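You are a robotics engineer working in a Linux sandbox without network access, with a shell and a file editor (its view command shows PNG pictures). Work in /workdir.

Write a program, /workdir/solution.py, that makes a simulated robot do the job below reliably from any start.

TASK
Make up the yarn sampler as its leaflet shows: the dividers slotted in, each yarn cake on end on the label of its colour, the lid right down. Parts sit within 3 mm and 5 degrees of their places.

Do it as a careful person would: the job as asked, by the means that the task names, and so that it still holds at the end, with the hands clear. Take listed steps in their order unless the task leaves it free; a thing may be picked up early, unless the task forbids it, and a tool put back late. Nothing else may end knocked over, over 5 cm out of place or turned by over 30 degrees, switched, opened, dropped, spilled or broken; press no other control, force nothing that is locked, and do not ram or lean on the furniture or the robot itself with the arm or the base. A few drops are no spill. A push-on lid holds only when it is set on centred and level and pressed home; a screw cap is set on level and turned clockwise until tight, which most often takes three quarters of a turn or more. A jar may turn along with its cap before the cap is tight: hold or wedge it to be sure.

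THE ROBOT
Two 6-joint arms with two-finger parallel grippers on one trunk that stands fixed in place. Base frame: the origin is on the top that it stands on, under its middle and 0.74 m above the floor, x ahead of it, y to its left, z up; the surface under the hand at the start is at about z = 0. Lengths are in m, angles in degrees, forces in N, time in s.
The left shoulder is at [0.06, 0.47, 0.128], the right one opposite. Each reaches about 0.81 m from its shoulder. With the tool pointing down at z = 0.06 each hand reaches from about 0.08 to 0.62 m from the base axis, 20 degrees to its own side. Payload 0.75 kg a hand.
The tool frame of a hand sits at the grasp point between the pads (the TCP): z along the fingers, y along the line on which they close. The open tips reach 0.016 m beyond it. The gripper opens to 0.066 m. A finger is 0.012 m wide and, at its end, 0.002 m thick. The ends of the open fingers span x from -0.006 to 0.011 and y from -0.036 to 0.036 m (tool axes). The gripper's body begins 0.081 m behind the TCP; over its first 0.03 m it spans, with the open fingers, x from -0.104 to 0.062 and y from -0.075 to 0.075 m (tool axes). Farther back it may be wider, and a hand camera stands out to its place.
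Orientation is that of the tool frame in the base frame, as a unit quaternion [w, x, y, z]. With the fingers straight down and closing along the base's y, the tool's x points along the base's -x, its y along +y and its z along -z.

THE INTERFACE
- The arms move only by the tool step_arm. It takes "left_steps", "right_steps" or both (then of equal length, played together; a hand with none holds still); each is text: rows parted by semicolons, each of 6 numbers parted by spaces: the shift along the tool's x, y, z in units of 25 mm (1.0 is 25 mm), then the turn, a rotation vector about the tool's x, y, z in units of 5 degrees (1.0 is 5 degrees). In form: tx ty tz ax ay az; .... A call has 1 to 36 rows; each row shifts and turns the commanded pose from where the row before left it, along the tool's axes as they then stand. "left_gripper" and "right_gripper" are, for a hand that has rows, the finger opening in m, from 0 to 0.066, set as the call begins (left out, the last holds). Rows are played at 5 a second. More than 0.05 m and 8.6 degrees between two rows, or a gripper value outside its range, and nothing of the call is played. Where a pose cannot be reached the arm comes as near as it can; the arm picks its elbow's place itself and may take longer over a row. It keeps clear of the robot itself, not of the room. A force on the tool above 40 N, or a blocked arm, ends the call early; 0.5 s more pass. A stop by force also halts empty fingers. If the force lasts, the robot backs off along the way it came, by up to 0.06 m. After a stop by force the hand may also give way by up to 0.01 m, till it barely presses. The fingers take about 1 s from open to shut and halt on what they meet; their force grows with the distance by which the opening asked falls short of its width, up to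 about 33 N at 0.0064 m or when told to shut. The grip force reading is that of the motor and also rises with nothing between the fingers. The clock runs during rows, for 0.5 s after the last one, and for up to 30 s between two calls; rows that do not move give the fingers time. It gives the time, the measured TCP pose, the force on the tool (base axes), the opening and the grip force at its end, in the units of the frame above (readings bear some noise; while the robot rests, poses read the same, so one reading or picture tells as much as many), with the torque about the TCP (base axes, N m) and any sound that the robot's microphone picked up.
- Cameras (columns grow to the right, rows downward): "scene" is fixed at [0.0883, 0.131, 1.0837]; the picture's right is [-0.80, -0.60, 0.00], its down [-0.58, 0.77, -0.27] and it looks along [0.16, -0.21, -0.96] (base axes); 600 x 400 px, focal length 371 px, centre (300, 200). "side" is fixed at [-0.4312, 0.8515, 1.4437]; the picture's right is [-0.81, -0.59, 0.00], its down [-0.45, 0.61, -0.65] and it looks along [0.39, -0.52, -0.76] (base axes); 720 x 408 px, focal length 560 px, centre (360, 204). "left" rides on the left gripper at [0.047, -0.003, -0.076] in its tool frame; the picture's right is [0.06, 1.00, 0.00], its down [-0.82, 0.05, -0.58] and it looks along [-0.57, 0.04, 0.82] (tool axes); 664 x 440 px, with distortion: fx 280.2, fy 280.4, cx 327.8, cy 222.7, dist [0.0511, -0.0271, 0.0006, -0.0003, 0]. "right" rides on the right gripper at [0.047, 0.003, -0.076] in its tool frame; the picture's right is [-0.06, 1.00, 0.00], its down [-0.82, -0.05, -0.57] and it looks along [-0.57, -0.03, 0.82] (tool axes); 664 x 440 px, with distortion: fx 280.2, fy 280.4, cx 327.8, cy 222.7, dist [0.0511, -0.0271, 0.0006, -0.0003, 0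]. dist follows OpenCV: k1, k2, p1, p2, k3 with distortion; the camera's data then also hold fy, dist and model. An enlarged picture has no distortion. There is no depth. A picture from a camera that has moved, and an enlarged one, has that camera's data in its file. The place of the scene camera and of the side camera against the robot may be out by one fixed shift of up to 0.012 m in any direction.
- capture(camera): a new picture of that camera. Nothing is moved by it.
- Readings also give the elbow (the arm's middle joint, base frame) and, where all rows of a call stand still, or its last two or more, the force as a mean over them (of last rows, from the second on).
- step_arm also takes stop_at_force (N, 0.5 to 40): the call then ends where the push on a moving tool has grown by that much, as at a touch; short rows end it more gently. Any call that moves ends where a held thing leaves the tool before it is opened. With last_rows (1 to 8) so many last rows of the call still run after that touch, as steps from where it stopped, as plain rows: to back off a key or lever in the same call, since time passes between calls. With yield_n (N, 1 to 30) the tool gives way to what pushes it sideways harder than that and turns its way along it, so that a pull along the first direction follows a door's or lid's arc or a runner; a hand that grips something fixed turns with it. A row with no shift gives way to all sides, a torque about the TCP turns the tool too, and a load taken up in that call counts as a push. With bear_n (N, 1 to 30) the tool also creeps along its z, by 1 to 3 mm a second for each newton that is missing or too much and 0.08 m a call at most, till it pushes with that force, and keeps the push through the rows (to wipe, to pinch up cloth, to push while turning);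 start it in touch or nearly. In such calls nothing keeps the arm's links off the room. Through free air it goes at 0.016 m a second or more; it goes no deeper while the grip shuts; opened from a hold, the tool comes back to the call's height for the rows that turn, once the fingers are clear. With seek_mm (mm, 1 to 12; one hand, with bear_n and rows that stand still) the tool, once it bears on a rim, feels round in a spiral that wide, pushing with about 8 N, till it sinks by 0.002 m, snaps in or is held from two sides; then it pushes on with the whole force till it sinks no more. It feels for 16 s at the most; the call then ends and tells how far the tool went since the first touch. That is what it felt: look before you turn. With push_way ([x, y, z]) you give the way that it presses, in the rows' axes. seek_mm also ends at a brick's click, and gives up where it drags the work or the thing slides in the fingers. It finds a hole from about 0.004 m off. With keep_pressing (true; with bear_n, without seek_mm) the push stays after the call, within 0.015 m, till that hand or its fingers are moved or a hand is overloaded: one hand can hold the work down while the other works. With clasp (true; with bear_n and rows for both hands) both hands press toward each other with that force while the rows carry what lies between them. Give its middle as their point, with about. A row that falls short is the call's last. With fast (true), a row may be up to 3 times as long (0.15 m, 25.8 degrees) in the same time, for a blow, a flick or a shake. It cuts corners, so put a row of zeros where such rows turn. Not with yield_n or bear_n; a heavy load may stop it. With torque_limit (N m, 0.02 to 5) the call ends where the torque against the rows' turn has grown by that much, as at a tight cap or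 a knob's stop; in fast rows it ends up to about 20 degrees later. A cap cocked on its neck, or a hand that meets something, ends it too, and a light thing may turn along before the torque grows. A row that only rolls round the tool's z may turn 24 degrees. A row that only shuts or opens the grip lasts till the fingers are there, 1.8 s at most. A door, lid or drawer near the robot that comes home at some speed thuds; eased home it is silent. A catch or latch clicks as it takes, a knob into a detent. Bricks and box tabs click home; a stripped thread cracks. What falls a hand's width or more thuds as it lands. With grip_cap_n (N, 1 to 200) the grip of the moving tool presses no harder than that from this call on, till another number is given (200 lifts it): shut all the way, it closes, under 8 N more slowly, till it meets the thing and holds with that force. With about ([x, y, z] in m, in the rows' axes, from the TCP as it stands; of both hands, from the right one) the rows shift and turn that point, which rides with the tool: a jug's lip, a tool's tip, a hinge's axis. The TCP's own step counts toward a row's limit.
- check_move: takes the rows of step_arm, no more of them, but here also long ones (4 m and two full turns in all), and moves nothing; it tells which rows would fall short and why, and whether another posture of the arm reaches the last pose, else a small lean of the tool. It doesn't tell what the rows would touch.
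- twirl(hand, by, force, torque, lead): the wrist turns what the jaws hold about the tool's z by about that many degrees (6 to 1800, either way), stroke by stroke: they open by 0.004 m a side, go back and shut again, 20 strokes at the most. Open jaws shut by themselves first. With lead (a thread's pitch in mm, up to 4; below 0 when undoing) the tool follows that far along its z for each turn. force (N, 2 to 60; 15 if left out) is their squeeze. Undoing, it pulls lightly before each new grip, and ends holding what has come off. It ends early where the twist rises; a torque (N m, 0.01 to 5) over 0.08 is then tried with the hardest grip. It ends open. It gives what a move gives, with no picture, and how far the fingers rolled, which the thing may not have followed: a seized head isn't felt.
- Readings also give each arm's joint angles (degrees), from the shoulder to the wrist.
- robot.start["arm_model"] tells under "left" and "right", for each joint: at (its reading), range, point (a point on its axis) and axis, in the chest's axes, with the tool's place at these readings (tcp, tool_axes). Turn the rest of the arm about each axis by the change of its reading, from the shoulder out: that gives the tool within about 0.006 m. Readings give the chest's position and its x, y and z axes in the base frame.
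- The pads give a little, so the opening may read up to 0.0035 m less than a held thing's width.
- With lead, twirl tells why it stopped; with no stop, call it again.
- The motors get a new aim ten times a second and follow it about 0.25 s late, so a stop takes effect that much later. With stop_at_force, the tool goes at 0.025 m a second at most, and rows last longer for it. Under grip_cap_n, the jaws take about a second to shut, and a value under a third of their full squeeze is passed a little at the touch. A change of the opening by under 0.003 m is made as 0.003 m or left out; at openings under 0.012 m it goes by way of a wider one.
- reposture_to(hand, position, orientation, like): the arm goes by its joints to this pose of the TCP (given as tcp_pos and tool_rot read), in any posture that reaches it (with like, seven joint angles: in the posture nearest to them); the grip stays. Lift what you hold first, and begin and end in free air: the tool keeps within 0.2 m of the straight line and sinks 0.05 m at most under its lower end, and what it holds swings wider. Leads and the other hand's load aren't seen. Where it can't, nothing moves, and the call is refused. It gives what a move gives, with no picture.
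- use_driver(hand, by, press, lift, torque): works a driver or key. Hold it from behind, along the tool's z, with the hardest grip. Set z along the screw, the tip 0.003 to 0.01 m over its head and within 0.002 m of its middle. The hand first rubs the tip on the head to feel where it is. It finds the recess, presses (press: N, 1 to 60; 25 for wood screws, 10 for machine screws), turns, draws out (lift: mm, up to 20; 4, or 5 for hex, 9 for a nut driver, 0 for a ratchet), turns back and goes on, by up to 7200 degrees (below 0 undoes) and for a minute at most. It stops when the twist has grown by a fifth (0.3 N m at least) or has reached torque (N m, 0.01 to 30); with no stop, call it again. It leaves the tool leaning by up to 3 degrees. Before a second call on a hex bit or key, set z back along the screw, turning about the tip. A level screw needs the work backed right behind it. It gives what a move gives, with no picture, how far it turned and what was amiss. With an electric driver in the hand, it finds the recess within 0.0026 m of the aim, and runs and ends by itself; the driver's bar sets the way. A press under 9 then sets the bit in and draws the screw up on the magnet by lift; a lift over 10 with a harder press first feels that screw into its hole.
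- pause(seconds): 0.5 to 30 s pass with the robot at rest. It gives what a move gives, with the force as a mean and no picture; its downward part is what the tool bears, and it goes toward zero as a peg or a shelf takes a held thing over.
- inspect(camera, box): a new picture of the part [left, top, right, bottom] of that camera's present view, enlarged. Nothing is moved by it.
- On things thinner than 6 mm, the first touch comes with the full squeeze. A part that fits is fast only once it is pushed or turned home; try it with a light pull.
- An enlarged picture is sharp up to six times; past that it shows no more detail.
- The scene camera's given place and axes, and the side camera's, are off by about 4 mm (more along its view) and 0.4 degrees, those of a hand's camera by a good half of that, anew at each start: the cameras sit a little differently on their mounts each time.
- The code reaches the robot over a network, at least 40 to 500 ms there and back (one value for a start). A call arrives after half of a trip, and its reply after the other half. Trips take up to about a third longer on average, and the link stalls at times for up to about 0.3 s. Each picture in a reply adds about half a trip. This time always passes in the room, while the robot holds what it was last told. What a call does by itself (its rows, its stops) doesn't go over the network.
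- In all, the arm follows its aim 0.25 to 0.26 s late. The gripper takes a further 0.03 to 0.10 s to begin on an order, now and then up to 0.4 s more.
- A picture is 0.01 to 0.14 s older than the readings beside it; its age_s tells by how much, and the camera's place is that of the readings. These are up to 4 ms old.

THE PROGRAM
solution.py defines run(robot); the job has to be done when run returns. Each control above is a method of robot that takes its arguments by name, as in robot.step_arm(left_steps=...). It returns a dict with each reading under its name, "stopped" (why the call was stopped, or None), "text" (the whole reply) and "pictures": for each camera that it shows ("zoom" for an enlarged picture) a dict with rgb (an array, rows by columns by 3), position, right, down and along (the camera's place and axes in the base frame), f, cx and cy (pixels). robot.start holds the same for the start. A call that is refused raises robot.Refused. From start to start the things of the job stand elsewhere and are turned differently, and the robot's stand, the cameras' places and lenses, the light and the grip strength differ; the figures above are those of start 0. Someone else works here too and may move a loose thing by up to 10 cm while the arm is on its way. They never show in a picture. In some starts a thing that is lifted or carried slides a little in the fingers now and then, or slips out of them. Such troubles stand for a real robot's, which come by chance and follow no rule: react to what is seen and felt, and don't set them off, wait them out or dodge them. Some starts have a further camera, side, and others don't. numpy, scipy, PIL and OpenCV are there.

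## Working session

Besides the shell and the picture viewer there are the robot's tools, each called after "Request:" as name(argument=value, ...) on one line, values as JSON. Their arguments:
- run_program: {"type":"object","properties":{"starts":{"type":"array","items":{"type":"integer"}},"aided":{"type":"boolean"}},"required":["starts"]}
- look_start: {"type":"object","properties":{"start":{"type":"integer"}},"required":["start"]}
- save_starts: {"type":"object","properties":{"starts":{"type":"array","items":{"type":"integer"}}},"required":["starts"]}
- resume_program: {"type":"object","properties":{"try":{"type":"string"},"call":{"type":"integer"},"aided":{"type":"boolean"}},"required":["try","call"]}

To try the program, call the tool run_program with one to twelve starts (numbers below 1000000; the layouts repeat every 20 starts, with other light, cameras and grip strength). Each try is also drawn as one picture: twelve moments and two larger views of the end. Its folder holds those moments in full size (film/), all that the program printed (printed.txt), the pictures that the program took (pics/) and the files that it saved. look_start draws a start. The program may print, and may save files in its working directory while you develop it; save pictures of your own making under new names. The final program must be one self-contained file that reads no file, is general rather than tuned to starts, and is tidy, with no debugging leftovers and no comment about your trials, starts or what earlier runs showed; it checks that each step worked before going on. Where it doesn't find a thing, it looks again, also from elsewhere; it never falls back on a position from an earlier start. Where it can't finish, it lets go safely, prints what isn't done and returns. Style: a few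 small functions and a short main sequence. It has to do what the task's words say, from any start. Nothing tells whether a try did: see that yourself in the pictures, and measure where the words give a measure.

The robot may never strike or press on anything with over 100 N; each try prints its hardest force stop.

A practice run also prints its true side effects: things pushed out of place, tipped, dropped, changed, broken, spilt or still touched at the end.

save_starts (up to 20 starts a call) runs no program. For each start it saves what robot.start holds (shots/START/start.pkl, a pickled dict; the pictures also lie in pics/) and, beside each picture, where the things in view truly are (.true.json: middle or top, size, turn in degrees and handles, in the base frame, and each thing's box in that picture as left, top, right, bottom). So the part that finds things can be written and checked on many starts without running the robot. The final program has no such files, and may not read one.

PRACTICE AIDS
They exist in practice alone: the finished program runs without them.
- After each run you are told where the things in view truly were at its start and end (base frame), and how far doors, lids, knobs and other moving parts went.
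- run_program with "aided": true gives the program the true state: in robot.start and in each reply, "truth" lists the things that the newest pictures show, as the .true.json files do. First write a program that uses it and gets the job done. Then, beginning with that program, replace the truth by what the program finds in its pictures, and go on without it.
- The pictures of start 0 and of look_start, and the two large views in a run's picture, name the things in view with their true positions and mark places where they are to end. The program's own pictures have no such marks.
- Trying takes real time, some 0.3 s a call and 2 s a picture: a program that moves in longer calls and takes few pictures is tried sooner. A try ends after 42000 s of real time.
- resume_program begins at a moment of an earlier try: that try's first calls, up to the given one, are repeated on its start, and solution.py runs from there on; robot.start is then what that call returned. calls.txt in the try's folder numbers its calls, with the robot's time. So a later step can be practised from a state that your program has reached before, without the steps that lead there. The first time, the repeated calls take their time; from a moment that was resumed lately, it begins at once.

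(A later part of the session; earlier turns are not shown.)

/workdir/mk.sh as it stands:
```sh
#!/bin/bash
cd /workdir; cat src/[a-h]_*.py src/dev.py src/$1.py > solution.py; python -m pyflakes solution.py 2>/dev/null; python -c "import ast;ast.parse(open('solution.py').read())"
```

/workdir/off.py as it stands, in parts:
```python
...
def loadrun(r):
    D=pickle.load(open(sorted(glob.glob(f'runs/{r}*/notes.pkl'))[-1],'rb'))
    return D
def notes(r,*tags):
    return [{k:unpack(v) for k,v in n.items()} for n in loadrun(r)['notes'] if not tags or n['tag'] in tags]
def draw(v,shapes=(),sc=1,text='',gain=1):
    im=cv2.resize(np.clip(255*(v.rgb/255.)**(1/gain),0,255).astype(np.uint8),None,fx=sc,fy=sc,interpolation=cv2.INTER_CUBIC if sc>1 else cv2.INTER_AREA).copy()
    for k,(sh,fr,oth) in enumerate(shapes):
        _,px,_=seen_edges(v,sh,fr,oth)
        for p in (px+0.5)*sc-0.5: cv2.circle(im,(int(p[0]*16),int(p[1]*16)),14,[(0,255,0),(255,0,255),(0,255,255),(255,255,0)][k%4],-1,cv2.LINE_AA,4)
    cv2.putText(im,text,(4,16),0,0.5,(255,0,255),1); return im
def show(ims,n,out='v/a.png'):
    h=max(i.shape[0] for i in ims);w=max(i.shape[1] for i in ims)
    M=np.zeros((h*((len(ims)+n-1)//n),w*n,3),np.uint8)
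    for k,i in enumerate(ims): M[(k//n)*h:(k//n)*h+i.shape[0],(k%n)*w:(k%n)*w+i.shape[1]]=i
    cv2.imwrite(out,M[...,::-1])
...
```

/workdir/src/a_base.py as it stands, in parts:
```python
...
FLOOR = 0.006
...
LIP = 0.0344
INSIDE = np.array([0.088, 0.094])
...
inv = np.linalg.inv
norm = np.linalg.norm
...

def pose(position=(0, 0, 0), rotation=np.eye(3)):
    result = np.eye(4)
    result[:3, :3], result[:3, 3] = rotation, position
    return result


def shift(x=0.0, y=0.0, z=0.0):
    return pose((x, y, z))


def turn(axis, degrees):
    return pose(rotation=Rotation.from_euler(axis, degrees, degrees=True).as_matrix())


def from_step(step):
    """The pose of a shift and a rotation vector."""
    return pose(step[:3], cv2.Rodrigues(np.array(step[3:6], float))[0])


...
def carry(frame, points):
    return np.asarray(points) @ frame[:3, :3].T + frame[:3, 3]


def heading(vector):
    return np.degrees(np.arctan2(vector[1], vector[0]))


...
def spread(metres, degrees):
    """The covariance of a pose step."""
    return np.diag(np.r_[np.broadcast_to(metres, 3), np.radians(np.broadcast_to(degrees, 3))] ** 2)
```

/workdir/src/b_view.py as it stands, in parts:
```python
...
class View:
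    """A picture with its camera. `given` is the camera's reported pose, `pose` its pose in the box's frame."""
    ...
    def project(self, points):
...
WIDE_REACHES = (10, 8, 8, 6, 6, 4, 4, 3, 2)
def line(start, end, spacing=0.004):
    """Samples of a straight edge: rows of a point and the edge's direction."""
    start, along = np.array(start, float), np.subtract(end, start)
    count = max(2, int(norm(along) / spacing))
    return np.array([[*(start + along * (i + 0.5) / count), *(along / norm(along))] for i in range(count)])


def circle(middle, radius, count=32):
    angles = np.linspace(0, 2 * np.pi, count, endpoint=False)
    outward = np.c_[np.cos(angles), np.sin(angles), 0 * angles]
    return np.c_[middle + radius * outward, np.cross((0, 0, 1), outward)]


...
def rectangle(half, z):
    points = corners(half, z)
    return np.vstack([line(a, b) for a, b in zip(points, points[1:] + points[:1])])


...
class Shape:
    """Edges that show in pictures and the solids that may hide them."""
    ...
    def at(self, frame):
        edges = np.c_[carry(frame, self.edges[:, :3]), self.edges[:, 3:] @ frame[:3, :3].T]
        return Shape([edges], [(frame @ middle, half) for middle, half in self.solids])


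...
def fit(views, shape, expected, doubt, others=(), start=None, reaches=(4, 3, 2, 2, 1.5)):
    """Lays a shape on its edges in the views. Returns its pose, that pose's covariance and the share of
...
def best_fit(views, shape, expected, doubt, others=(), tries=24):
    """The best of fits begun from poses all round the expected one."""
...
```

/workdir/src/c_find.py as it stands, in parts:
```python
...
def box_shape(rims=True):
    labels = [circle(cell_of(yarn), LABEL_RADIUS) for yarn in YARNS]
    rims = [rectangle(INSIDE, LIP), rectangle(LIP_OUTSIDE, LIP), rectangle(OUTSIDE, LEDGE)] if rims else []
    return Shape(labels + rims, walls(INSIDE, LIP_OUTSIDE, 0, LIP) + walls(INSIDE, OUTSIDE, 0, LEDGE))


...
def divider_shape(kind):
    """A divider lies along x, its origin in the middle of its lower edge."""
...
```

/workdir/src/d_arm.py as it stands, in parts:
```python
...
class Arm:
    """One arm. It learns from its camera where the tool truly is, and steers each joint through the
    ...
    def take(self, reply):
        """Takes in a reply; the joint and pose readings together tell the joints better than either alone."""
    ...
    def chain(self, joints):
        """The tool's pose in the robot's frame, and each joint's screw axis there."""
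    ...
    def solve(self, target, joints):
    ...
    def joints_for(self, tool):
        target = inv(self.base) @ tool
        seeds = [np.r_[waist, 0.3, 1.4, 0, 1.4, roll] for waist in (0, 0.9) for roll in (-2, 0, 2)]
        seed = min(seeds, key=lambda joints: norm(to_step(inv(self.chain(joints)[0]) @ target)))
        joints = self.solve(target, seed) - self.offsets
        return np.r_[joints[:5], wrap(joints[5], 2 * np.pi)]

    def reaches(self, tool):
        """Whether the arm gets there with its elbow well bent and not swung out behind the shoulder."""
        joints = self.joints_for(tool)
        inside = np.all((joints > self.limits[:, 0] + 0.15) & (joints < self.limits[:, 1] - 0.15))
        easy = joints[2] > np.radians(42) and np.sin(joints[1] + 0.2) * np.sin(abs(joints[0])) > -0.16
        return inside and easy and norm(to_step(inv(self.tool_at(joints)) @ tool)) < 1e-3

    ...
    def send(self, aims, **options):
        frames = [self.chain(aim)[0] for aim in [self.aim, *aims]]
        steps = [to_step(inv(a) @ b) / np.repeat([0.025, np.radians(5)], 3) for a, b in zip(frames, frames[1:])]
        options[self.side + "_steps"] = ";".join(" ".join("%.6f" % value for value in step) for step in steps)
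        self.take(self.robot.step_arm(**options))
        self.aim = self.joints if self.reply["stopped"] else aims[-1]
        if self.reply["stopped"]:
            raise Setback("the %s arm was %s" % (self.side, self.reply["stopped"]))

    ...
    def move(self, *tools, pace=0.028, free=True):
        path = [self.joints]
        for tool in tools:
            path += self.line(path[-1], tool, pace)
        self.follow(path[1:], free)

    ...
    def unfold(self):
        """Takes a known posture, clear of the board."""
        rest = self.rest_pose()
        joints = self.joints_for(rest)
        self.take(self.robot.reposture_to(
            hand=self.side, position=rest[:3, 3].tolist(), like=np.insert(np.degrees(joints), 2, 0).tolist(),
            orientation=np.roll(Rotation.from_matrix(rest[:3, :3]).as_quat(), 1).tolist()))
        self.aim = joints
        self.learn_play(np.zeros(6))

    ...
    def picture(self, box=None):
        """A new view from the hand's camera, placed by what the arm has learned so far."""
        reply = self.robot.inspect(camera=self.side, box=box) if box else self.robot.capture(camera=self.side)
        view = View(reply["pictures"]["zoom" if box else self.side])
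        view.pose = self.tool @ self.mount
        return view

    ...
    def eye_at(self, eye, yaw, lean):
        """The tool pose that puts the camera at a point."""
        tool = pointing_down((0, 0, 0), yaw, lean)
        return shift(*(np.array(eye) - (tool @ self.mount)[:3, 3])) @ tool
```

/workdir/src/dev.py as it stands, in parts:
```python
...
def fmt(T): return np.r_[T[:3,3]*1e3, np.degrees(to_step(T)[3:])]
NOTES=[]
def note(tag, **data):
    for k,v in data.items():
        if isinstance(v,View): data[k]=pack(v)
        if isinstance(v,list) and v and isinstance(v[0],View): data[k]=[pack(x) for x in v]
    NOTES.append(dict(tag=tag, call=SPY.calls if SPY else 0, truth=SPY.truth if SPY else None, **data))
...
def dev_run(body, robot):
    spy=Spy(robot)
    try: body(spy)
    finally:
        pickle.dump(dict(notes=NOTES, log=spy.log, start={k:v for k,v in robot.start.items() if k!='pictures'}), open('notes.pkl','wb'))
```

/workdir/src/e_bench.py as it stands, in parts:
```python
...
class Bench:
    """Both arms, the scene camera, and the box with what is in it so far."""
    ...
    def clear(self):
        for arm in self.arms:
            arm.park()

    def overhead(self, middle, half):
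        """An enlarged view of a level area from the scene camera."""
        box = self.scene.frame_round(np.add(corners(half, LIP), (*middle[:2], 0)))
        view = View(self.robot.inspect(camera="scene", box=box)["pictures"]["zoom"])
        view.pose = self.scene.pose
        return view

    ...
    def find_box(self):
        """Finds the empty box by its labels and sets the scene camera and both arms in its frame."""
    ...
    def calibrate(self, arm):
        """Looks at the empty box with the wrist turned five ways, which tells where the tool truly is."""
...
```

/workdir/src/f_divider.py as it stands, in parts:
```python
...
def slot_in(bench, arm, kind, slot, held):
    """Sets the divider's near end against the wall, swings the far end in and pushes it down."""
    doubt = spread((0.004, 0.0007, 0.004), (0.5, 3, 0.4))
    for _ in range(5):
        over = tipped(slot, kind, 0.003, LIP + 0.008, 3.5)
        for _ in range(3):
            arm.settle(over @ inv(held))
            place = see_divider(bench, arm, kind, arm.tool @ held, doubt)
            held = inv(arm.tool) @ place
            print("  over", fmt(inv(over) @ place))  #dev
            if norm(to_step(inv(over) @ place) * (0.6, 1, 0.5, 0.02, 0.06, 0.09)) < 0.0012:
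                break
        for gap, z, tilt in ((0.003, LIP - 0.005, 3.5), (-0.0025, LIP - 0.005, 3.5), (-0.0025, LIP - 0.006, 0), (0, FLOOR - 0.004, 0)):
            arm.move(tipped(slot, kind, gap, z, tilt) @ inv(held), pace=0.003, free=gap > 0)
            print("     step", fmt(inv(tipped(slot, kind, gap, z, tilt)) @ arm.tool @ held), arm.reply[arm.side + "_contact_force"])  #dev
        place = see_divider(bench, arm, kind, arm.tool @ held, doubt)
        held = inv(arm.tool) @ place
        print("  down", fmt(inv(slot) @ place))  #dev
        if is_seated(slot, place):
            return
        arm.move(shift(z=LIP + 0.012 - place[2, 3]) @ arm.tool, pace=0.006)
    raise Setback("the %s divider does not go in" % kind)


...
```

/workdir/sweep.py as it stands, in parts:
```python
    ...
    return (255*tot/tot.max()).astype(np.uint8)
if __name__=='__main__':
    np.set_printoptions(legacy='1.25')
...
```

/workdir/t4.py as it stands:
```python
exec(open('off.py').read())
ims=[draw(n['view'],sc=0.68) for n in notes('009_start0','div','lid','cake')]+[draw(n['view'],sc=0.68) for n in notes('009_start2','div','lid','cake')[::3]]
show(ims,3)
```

View /workdir/runs/012_start19/film.png

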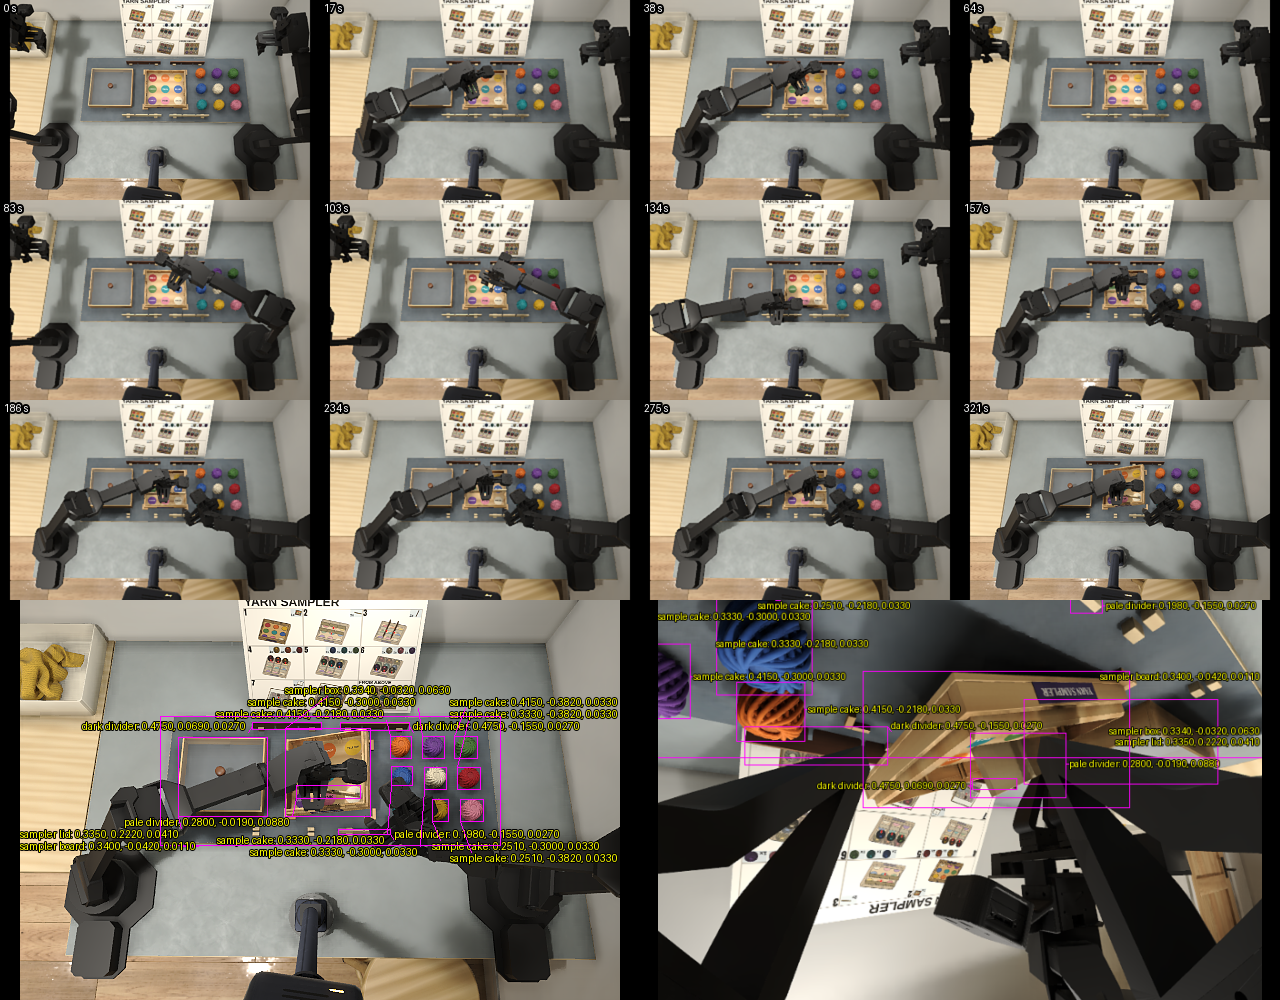

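```bash
cd /workdir && cat > t12.py <<'E'
exec(open('off.py').read())
N=notes('012','see')
def crop(v,pt,r=45,sc=6,shapes=()):
    p=v.project(np.array(pt)); im=draw(v,shapes,sc,gain=1.3); c=((p+0.5)*sc).astype(int); R=r*sc
    im=cv2.copyMakeBorder(im,R,R,R,R,0); return im[c[1]:c[1]+2*R,c[0]:c[0]+2*R]
ims=[]
for i in (0,1,2,4,6,9):
    n=N[i]; v=n['views'][1]; ims.append(crop(v,carry(n['place'],(0.0935,0,0.014)),r=85,sc=3,shapes=[]))
show(ims,3)
E
python t12.py
```

```text
(no output)
```

View /workdir/v/a.png

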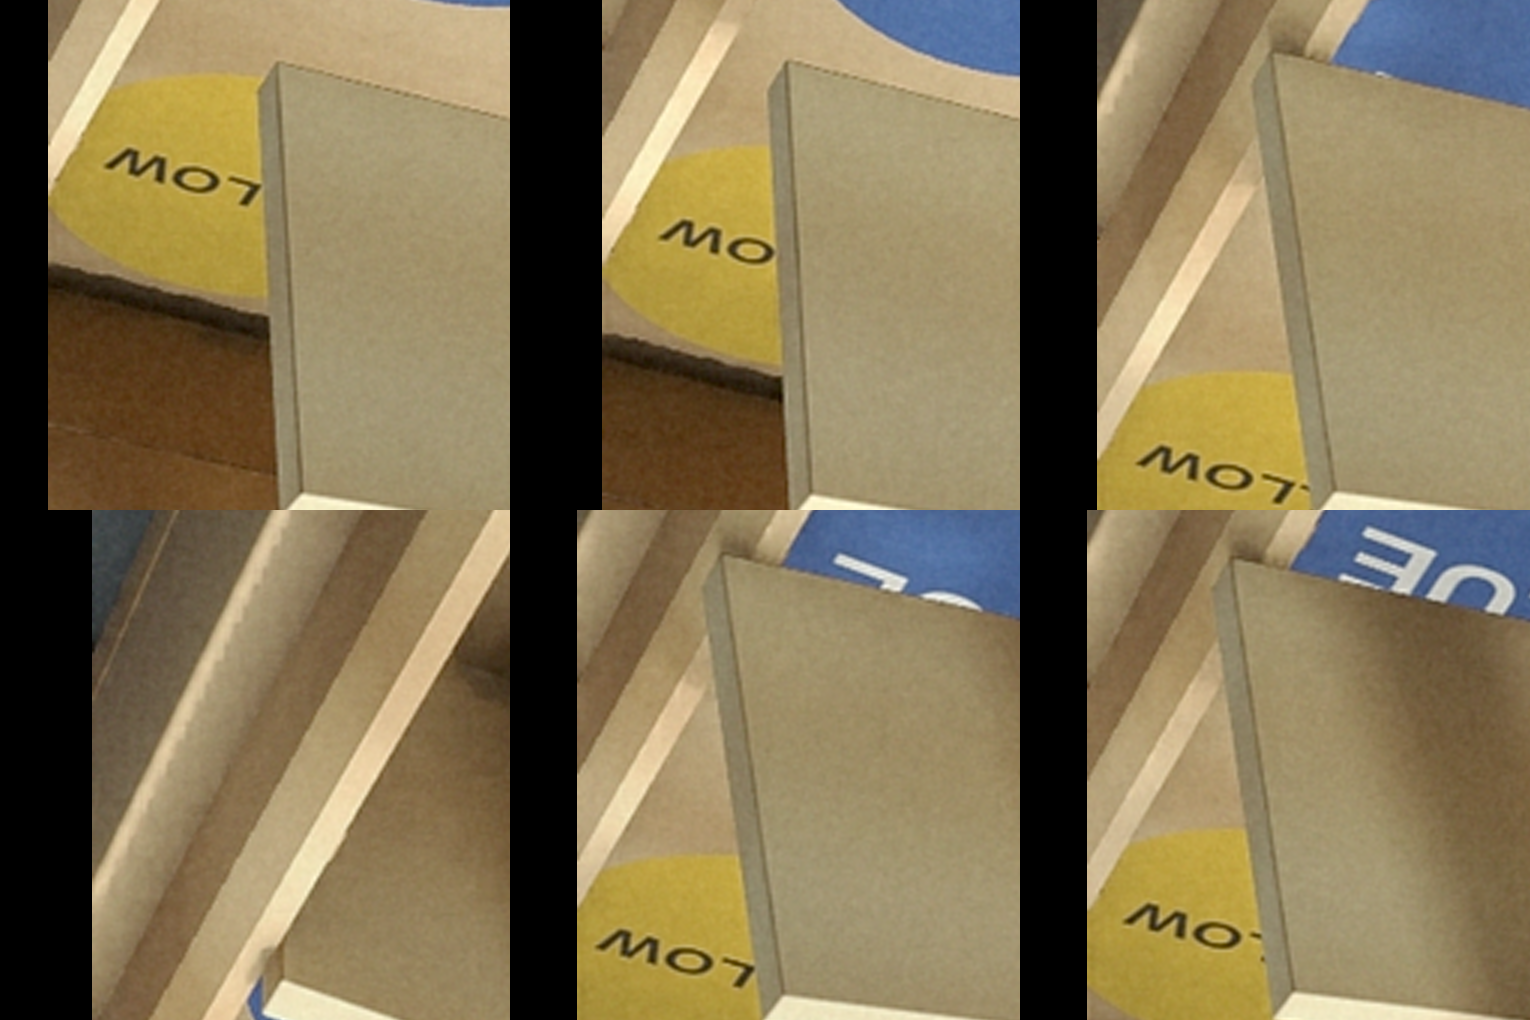

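```bash
cd /workdir && cat > t13.py <<'E'
exec(open('off.py').read())
def replay(r):
    D=loadrun(r); import json
    class R: pass
    rb=R(); rb.start=dict(D['start']); 
    pic=dict(rgb=np.zeros((4,4,3),np.uint8),position=[0,0,0],right=[1,0,0],down=[0,1,0],along=[0,0,1],f=1,cx=0,cy=0)
    rb.start['pictures']={'left':pic,'right':pic}
    arms={s:Arm(rb,s) for s in('left','right')}; out={'left':[],'right':[]}
    for ci,(name,kw,rep) in enumerate(D['log']):
        if name=='reposture_to':
            a=arms[kw['hand']]; a.take(rep); T=pose(kw['position'],Rotation.from_quat(np.roll(kw['orientation'],-1)).as_matrix()); a.aim=a.solve(T,a.joints)
        if name=='step_arm':
            for s,a in arms.items():
                if s+'_steps' in kw:
                    T=a.chain(a.aim)[0]; aim=a.aim
                    for row in kw[s+'_steps'].split(';'):
                        T=T@from_step(np.array(row.split(),float)*np.repeat([0.025,np.radians(5)],3)); aim=a.solve(T,aim)
                    a.take(rep); a.aim=a.joints if rep['stopped'] else aim
                    tool,scr=a.chain(a.joints); F=np.array(rep[s+'_contact_force']); M=np.array(rep[s+'_moment'])+np.cross(tool[:3,3],F)
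                    if not rep['stopped']: out[s].append((ci+1,a.joints,a.aim,scr.T@np.r_[F,M]))
    return out
if __name__=='__main__':
  for r in ('012','011','009_start0','009_start1','009_start2'):
    try: out=replay(r)
    except Exception as e: print(r,e); continue
    for s in out:
        lag=np.array([o[1]-o[2] for o in out[s]]); tau=np.array([o[3] for o in out[s]])
        res=[]
        for j in range(6):
            A=np.c_[lag[:,j],np.ones(len(lag))]; c=np.linalg.lstsq(A,tau[:,j],rcond=None)[0]; res.append((c[0],c[1],np.std(tau[:,j]-A@c)))
        print(r,s,len(lag),'K',np.array(res)[:,0],'off',np.array(res)[:,1],'res',np.array(res)[:,2])
  out=replay('012')['left']; lag=np.degrees([o[1]-o[2] for o in out]); tau=np.array([o[3] for o in out])
  ims=[]
  for j in range(6):
    im=np.full((300,400,3),255,np.uint8); x=(lag[:,j]-lag[:,j].min())/np.ptp(lag[:,j])*380+10; y=290-(tau[:,j]-tau[:,j].min())/np.ptp(tau[:,j])*280
    for a,b in zip(x,y): cv2.circle(im,(int(a),int(b)),2,(0,0,200),-1)
    cv2.putText(im,'j%d lag %.1f..%.1f tau %.2f..%.2f'%(j,lag[:,j].min(),lag[:,j].max(),tau[:,j].min(),tau[:,j].max()),(5,12),0,0.45,(0,0,0)); ims.append(im)
  show(ims,3)
E
python t13.py
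```

```text
012 left 94 K [73.65 61.32 73.85 31.1  39.19 15.64] off [ 0.01 -1.41 -1.13  0.1   0.07 -0.03] res [0.32 2.32 2.12 0.16 2.15 0.07]
012 right 14 K [ 27.2   59.66  87.76  13.5  -43.31  12.94] off [-0.04 -0.73 -0.62 -0.01  0.06  0.01] res [0.25 0.62 0.87 0.18 0.72 0.06]
011 left 13 K [ 36.91  50.41  75.12   9.04 -38.83  10.75] off [ 0.01 -0.19  0.33  0.    0.82 -0.01] res [0.26 0.76 1.62 0.17 1.28 0.06]
011 right 13 K [ 39.74  65.53 127.22  15.94 -86.25  13.13] off [ 0.1  -0.68 -0.76  0.02  0.19  0.02] res [0.23 0.64 0.85 0.22 0.71 0.04]
009_start0 left 91 K [ 12.13   2.95 245.74   8.64 -25.72   5.16] off [ 0.05  0.14 -1.35 -0.01 -0.26  0.02] res [0.33 1.15 1.84 0.14 2.   0.07]
009_start0 right 49 K [ 45.76  10.18 254.41  17.52 -30.34   9.71] off [-0.05  0.17 -0.03  0.27  0.03 -0.06] res [0.26 0.61 1.14 0.17 1.35 0.05]
009_start1 left 94 K [ 13.53 -16.84 197.01   7.69 -38.46   4.77] off [-0.04  0.3  -1.34 -0.02 -0.14  0.  ] res [0.37 1.21 1.83 0.16 1.99 0.07]
009_start1 right 90 K [ 36.73   6.99 185.26  13.36 -39.56   9.44] off [-0.02  0.22 -0.18  0.06 -0.05  0.01] res [0.26 0.69 1.42 0.15 1.34 0.06]
009_start2 left 88 K [ 31.17   4.95 141.79   7.3   59.73  10.67] off [-0.08  0.26 -0.41  0.11 -0.33 -0.03] res [0.32 0.94 1.97 0.15 1.74 0.05]
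009_start2 right 97 K [ 30.09   6.28 223.53   8.47 -58.54   5.88] off [ 0.02  0.23 -0.66  0.12 -0.07 -0.03] res [0.28 0.78 1.24 0.15 1.42 0.06]
```

View /workdir/v/a.png

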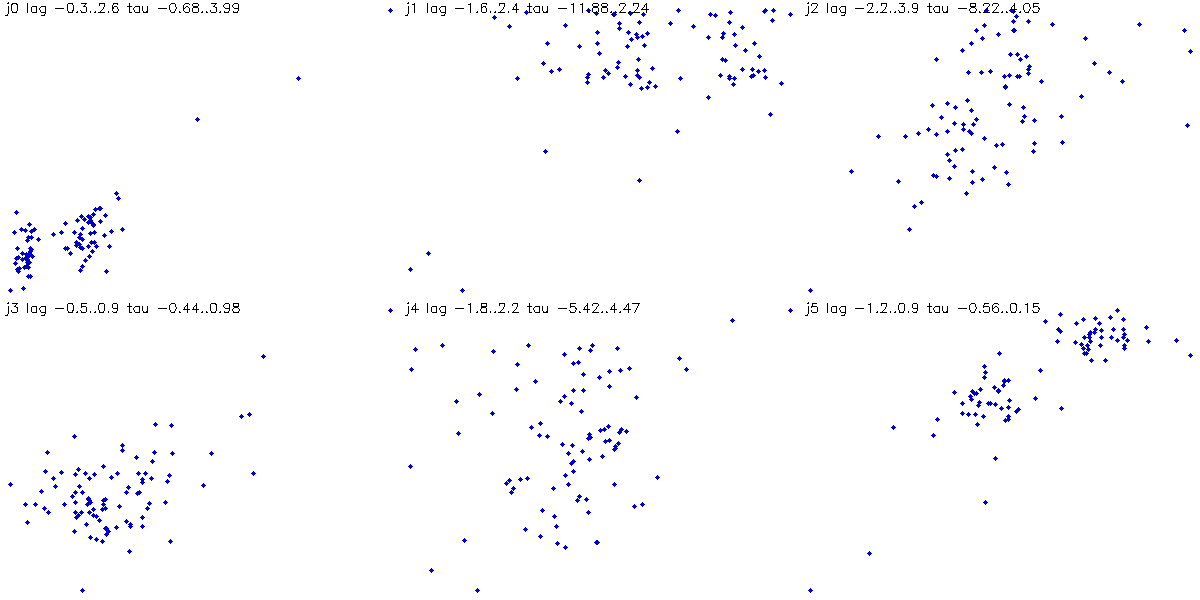

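```bash
cd /workdir && sed -i 's/out\[s\].append((ci+1,a.joints,a.aim,scr.T@np.r_\[F,M\]))/out[s].append((ci+1,a.joints,a.aim,scr.T@np.r_[F,M],F,np.array(rep[s+"_moment"]),adjoint(shift(*-tool[:3,3]))@scr))/' t13.py && cat > t14.py <<'E'
import t13
from t13 import *
for r,s in (('012','left'),('009_start1','left'),('009_start1','right')):
  O=replay(r)[s]
  for name in ('pos','full','damp.05','damp.1','w0.1','w0.3'):
    A=[];b=[]
    for ci,q,aim,tau,F,M,J in O:
        if name=='pos': P=np.linalg.pinv(J[:3].T)
        elif name=='full': P=inv(J.T)[:3]
        elif name.startswith('damp'): l=float(name[4:]); P=(inv(J@J.T+l*l*np.eye(6))@J)[:3]
        else:
            w=float(name[1:]); P=(inv(J@J.T+np.diag([0,0,0,1,1,1])*w*w)@J)[:3]
        A.append(np.c_[P*(q-aim),P]); b.append(F)
    A=np.vstack(A);b=np.concatenate(b); c=np.linalg.lstsq(A,b,rcond=None)[0]
    print(r,s,name,'K',c[:6],'off',c[6:],'res',np.std((b-A@c).reshape(-1,3),0),'of',np.std(b.reshape(-1,3),0))
E
python t14.py
```

```text
012 left pos K [    69.14    175.01    239.62   -121.84    201.88 431081.82] off [  -0.1    -2.68   -4.35    2.14    2.29 3207.19] res [2.84 5.88 3.52] of [ 4.52 10.43  4.65]
012 left full K [ 61.83  47.18   6.33  53.46 -32.     7.48] off [-1.44 -0.68  0.25  0.59  0.36  1.47] res [3.35 7.23 5.08] of [ 4.52 10.43  4.65]
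012 left damp.05 K [  68.54  120.47   36.18 -155.23  -71.96    8.57] off [ 0.8  -7.28 -5.45 -0.15 -5.   -0.86] res [2.93 6.31 4.57] of [ 4.52 10.43  4.65]
012 left damp.1 K [  73.96  202.78   83.04 -169.09  -17.      8.91] off [  0.65 -19.84 -16.56   3.34 -16.13  -0.64] res [3.32 7.09 3.61] of [ 4.52 10.43  4.65]
012 left w0.1 K [ 64.79  62.96  14.3   47.11 -56.74   7.3 ] off [ 3.48  1.46  2.4  -2.87  2.83 -3.62] res [3.1  6.51 5.14] of [ 4.52 10.43  4.65]
012 left w0.3 K [   94.65   141.28    22.43 -1010.93    60.7      1.99] off [ 6.58 -3.75 -1.1  -3.1  -0.82 -7.14] res [3.28 7.17 3.1 ] of [ 4.52 10.43  4.65]
009_start1 left pos K [     42.59     142.25     380.28     228.26     332.81 -105080.71] off [  0.89   2.66  -7.05  -1.83   5.78 675.76] res [2.48 4.24 2.95] of [4.88 8.94 2.11]
009_start1 left full K [  10.74   98.19   77.57   74.31 -191.95  -15.37] off [ 5.13 -2.35 -3.08 -1.55 -3.46 -5.08] res [1.99 3.45 1.97] of [4.88 8.94 2.11]
009_start1 left damp.05 K [   8.78  118.17  100.27   68.77 -205.66  -18.02] off [ 6.44  1.25  0.39 -1.32  0.05 -6.51] res [2.13 3.66 2.05] of [4.88 8.94 2.11]
009_start1 left damp.1 K [   3.16  151.51  159.6   131.6  -194.87  -24.56] off [ 8.32 11.85 10.33 -1.27 10.71 -8.81] res [2.52 4.34 2.23] of [4.88 8.94 2.11]
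009_start1 left w0.1 K [   9.94  101.97   80.46  116.12 -198.73  -17.77] off [ 4.87  1.31  0.55 -1.26  0.19 -4.98] res [2.02 3.52 1.99] of [4.88 8.94 2.11]
009_start1 left w0.3 K [  28.81  122.26   91.11  276.18 -180.08   -6.83] off [ 2.56  3.77  2.27 -0.19  3.01 -2.93] res [2.35 4.25 1.93] of [4.88 8.94 2.11]
009_start1 right pos K [    49.       97.94    323.86    121.93    238.09 -23469.57] off [    0.55     1.73    -3.71    -2.       3.   -3226.76] res [2.03 3.   1.91] of [3.86 5.88 1.51]
009_start1 right full K [ 24.54 103.45  82.14 120.73 -92.34 -11.7 ] off [ 3.09 -3.37 -2.92 -0.21 -2.92 -2.89] res [1.98 2.85 1.3 ] of [3.86 5.88 1.51]
009_start1 right damp.05 K [ 27.42 110.94  92.14 154.51 -91.05 -11.82] off [ 3.49 -3.51 -3.01 -0.16 -3.04 -3.28] res [2.02 2.91 1.29] of [3.86 5.88 1.51]
009_start1 right damp.1 K [ 35.25 128.91 121.8  257.24 -82.85 -11.12] off [ 4.04 -3.12 -2.51  0.33 -2.6  -3.9 ] res [2.11 3.07 1.31] of [3.86 5.88 1.51]
009_start1 right w0.1 K [ 29.84 104.77  83.24 252.81 -91.79 -13.53] off [ 2.71 -3.02 -2.52  0.89 -2.58 -2.54] res [1.98 2.89 1.29] of [3.86 5.88 1.51]
009_start1 right w0.3 K [ 46.26 112.2   90.17 319.89 -63.9   12.43] off [ 3.06  3.86  3.75  3.02  4.51 -3.73] res [2.03 3.08 1.26] of [3.86 5.88 1.51]
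```

```bash
cd /workdir && ls runs/012*/pics | sed -n '30,60p' | tr '\n' ' '; cat > t15.py <<'E'
exec(open('off.py').read())
import json
from PIL import Image
def load(p):
    d=json.load(open(p+'.json')); d['rgb']=np.array(Image.open(p+'.png').convert('RGB')); return d
N=notes('012','see'); n=N[1]
v=View(load('runs/012_start19/pics/%03d_right'%int(sys.argv[1]))); v.pose=n['views'][1].pose
sol=divider_shape('pale').at(n['place']).solids
show([draw(v,[(box_shape(),np.eye(4),sol)],2)],1)
E
ls runs/012*/pics/*right.png | tr '\n' ' '
```

```text
053_right.png 055_right.json 055_right.png 058_zoom.json 058_zoom.png 059_zoom.json 059_zoom.png 060_zoom.json 060_zoom.png 063_left.json 063_left.png 085_left.json 085_left.png 086_right.json 086_right.png 087_zoom.json 087_zoom.png 091_left.json 091_left.png 092_right.json 092_right.png 093_zoom.json 093_zoom.png 099_left.json 099_left.png 100_right.json 100_right.png 101_zoom.json 101_zoom.png 116_left.json 116_left.png runs/012_start19/pics/000_right.png runs/012_start19/pics/042_right.png runs/012_start19/pics/045_right.png runs/012_start19/pics/050_right.png runs/012_start19/pics/053_right.png runs/012_start19/pics/055_right.png runs/012_start19/pics/086_right.png runs/012_start19/pics/092_right.png runs/012_start19/pics/100_right.png runs/012_start19/pics/117_right.png runs/012_start19/pics/125_right.png runs/012_start19/pics/135_right.png runs/012_start19/pics/143_right.png runs/012_start19/pics/159_right.png runs/012_start19/pics/175_right.png runs/012_start19/pics/183_right.png 
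```

```bash
cd /workdir && python t15.py 92
```

```text
(no output)
```

View /workdir/v/a.png

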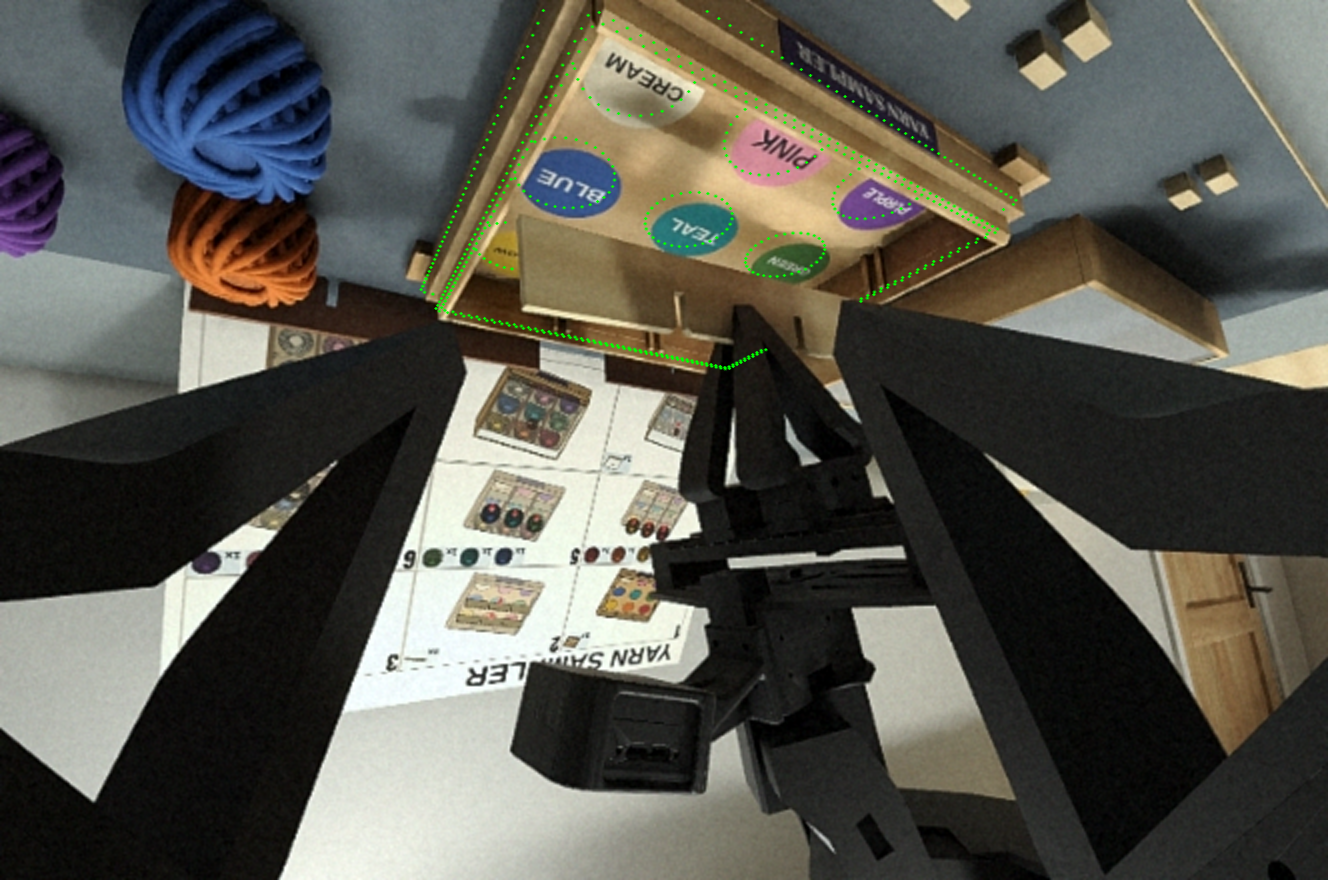

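```bash
cd /workdir && cat >> t15.py <<'E'
import time
for k,pic in zip((0,1,2,3,4),(86,92,100,117,125)):
    n=N[k]; v=View(load('runs/012_start19/pics/%03d_right'%pic)); v.pose=n['views'][1].pose; t0=time.time()
    sol=divider_shape('pale').at(n['place']).solids
    fr,cov,sh=best_fit([v],box_shape(),np.eye(4),spread(0.004,1),sol,tries=6)
    print(fmt(fr),fmt(inv(v.pose)@inv(fr)@v.pose),sh,time.time()-t0)
    V=n['views']; V[1].pose=inv(fr)@V[1].pose
    pl,_,sh=best_fit(V,divider_shape('pale'),n['place'],spread((0.004, 0.0007, 0.004), (0.5, 3, 0.4)),n['solids']); print('   ',fmt(inv(n['place'])@pl),sh, fmt(inv(shift(-0.03,0,FLOOR)@turn('z',-90))@pl))
E
python t15.py 92
```

```text
[-0.69  2.42  4.83  0.24 -0.07 -0.06] [-2.36 -3.8   0.73  0.19  0.01 -0.17] 0.8920863309352518 0.1432652473449707
    [-1.06  0.03 -4.43  0.06 -0.18  0.06] 0.7484276729559748 [-1.61  0.62 42.61  0.44 -3.3   0.05]
[-0.67  2.47  5.3   0.25 -0.12 -0.1 ] [-2.66 -4.04  0.9   0.24  0.06 -0.16] 0.8899253731343284 0.1390819549560547
    [-2.87  0.07 -4.94  0.14 -0.3   0.05] 0.6748466257668712 [-0.11  0.15 37.59  0.15 -3.68  0.09]
[ 0.93  3.19  4.4   0.69 -0.46  0.64] [ 1.45 -1.22 -0.27  0.73 -0.73 -0.18] 0.5394990366088632 0.1427772045135498
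    [-1.75 -0.2  -4.76 -0.4  -0.36  0.06] 0.6568047337278107 [ 2.66 -3.59 15.06 -0.5  -8.81 -0.15]
[-1.94 -2.64  4.34 -0.47 -1.03 -0.17] [-2.4  -0.89  5.29  0.63  0.35  0.89] 0.44626593806921677 0.14020061492919922
    [-2.67 -0.09 -1.99 -0.08  0.34  0.05] 0.6655844155844156 [-0.37 -0.14 41.38  0.11 -3.27 -0.09]
[ 3.14  3.23  2.66  0.14 -1.06  0.67] [ 0.51  0.85 -2.    0.94 -0.59  0.6 ] 0.5037735849056604 0.14130330085754395
    [-1.87 -0.24 -4.02 -0.37  0.49  0.07] 0.6486486486486487 [-3.47  0.52  1.88  0.19  1.19  0.11]
```

```bash
cd /workdir && cat > t16.py <<'E'
exec(open('off.py').read())
import json
from PIL import Image
def load(p):
    d=json.load(open(p+'.json')); d['rgb']=np.array(Image.open(p+'.png').convert('RGB')); return d
N=notes('012','see')
n=N[2]; v=View(load('runs/012_start19/pics/100_right')); v.pose=n['views'][1].pose
sol=divider_shape('pale').at(n['place']).solids
st=fit([v],box_shape(rims=False),np.eye(4),spread(0.006,1.5),sol,reaches=WIDE_REACHES)[0]
fr,_,sh=fit([v],box_shape(),np.eye(4),spread(0.006,1.5),sol,st); print(fmt(fr),sh)
z=n['views'][1]; z.pose=inv(fr)@z.pose
def crop(v,pt,r=45,sc=6,shapes=()):
    p=v.project(np.array(pt)); im=draw(v,shapes,sc,gain=1.5); c=((p+0.5)*sc).astype(int); R=r*sc
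    im=cv2.copyMakeBorder(im,R,R,R,R,0); return im[c[1]:c[1]+2*R,c[0]:c[0]+2*R]
H=0.0305;P=0.004
ribs=Shape([line((0.088-P,y0+dy,FLOOR),(0.088-P,y0+dy,H),0.002) for y0 in (0.032,-0.032) for dy in (0.0025,-0.0025,0.0055,-0.0055)])
ims=[crop(z,(0.086,y,0.02),60,5,s) for y in (0.032,-0.032) for s in ([],[(ribs+Shape([rectangle(INSIDE,LIP)]),np.eye(4),[])])]
show(ims,2)
E
python t16.py
```

```text
[-2.58 -1.69  5.33 -1.33  1.46 -1.39] 0.4527938342967245
```

View /workdir/v/a.png

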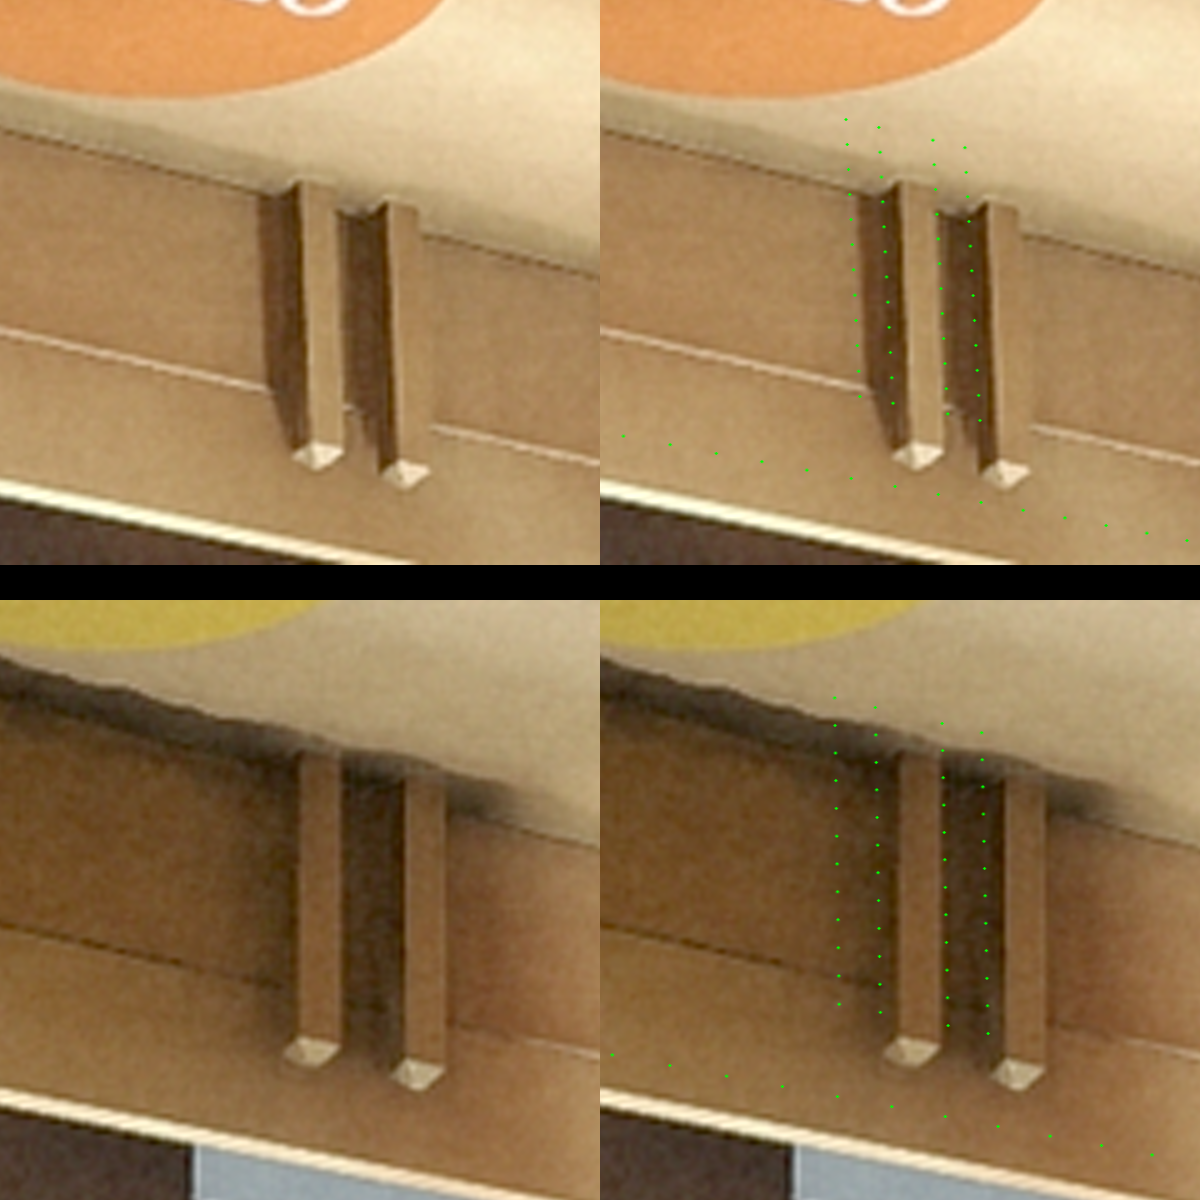

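```bash
cd /workdir && cat >> t16.py <<'E'
show([draw(v,[(box_shape(),np.eye(4),sol),(box_shape(),fr,sol),(box_shape(rims=False),st,sol)],2)],1)
E
python t16.py
```

```text
[-2.58 -1.69  5.33 -1.33  1.46 -1.39] 0.4527938342967245
```

View /workdir/v/a.png

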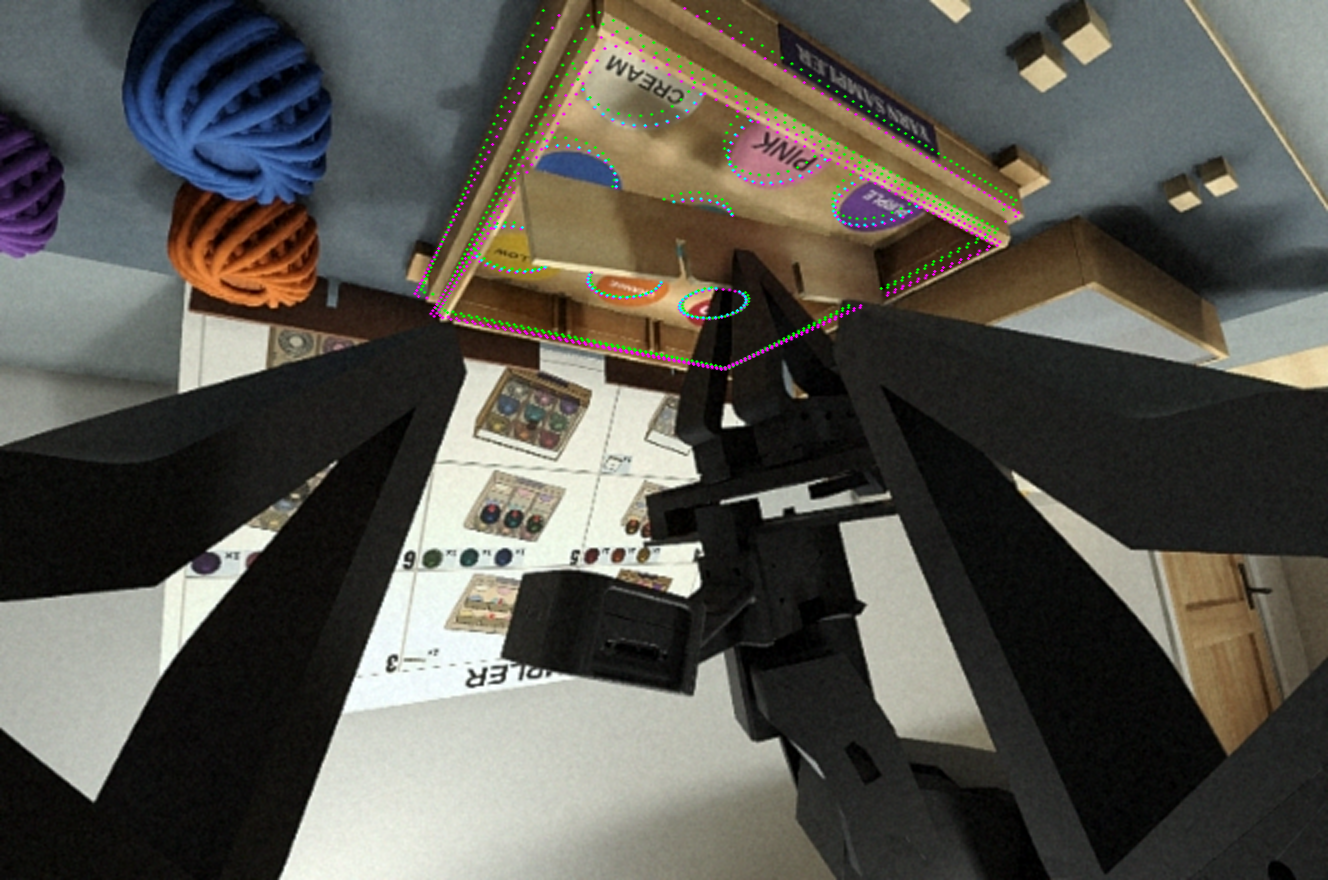

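```bash
cd /workdir && cat > src/x7.py <<'E'
def body(robot):
    bench = Bench(robot)
    for arm in bench.arms: arm.unfold()
    bench.find_box()
    rng=np.random.default_rng(1)
    for arm in bench.arms:
        k=len(NOTES)
        old=arm.picture
        def pic(box=None,arm=arm,old=old):
            v=old(box); note("cal",view=v,side=arm.side,joints=arm.joints,aim=arm.aim,reply={k:x for k,x in arm.reply.items() if k not in('pictures','text','truth')}); return v
        arm.picture=pic
        bench.calibrate(arm)
        n=0
        while n<22:
            eye=np.array([rng.uniform(-0.2,0.1),arm.sign*rng.uniform(-0.03,0.3),rng.uniform(0.16,0.27)])
            d=norm(eye[:2]); lean=np.degrees(np.arctan2(d,eye[2]))-rng.uniform(15,30)
            if d<0.04 or not -12<lean<50: continue
            tool=arm.eye_at(eye,heading(-eye)+rng.uniform(-15,15),lean)
            if not arm.reaches(tool) or tool[2,3]<0.085 or abs(arm.joints_for(tool)[5])>2: continue
            if norm(carry(inv(arm.base)@tool,(0,0,-0.14))[:2])<0.17: continue
            n+=1; arm.move(shift(z=0.03)@arm.tool,shift(z=0.03)@tool,tool); arm.picture()
    bench.clear()
def run(robot): dev_run(body,robot)
E
./mk.sh x7
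```

```text
(no output)
```

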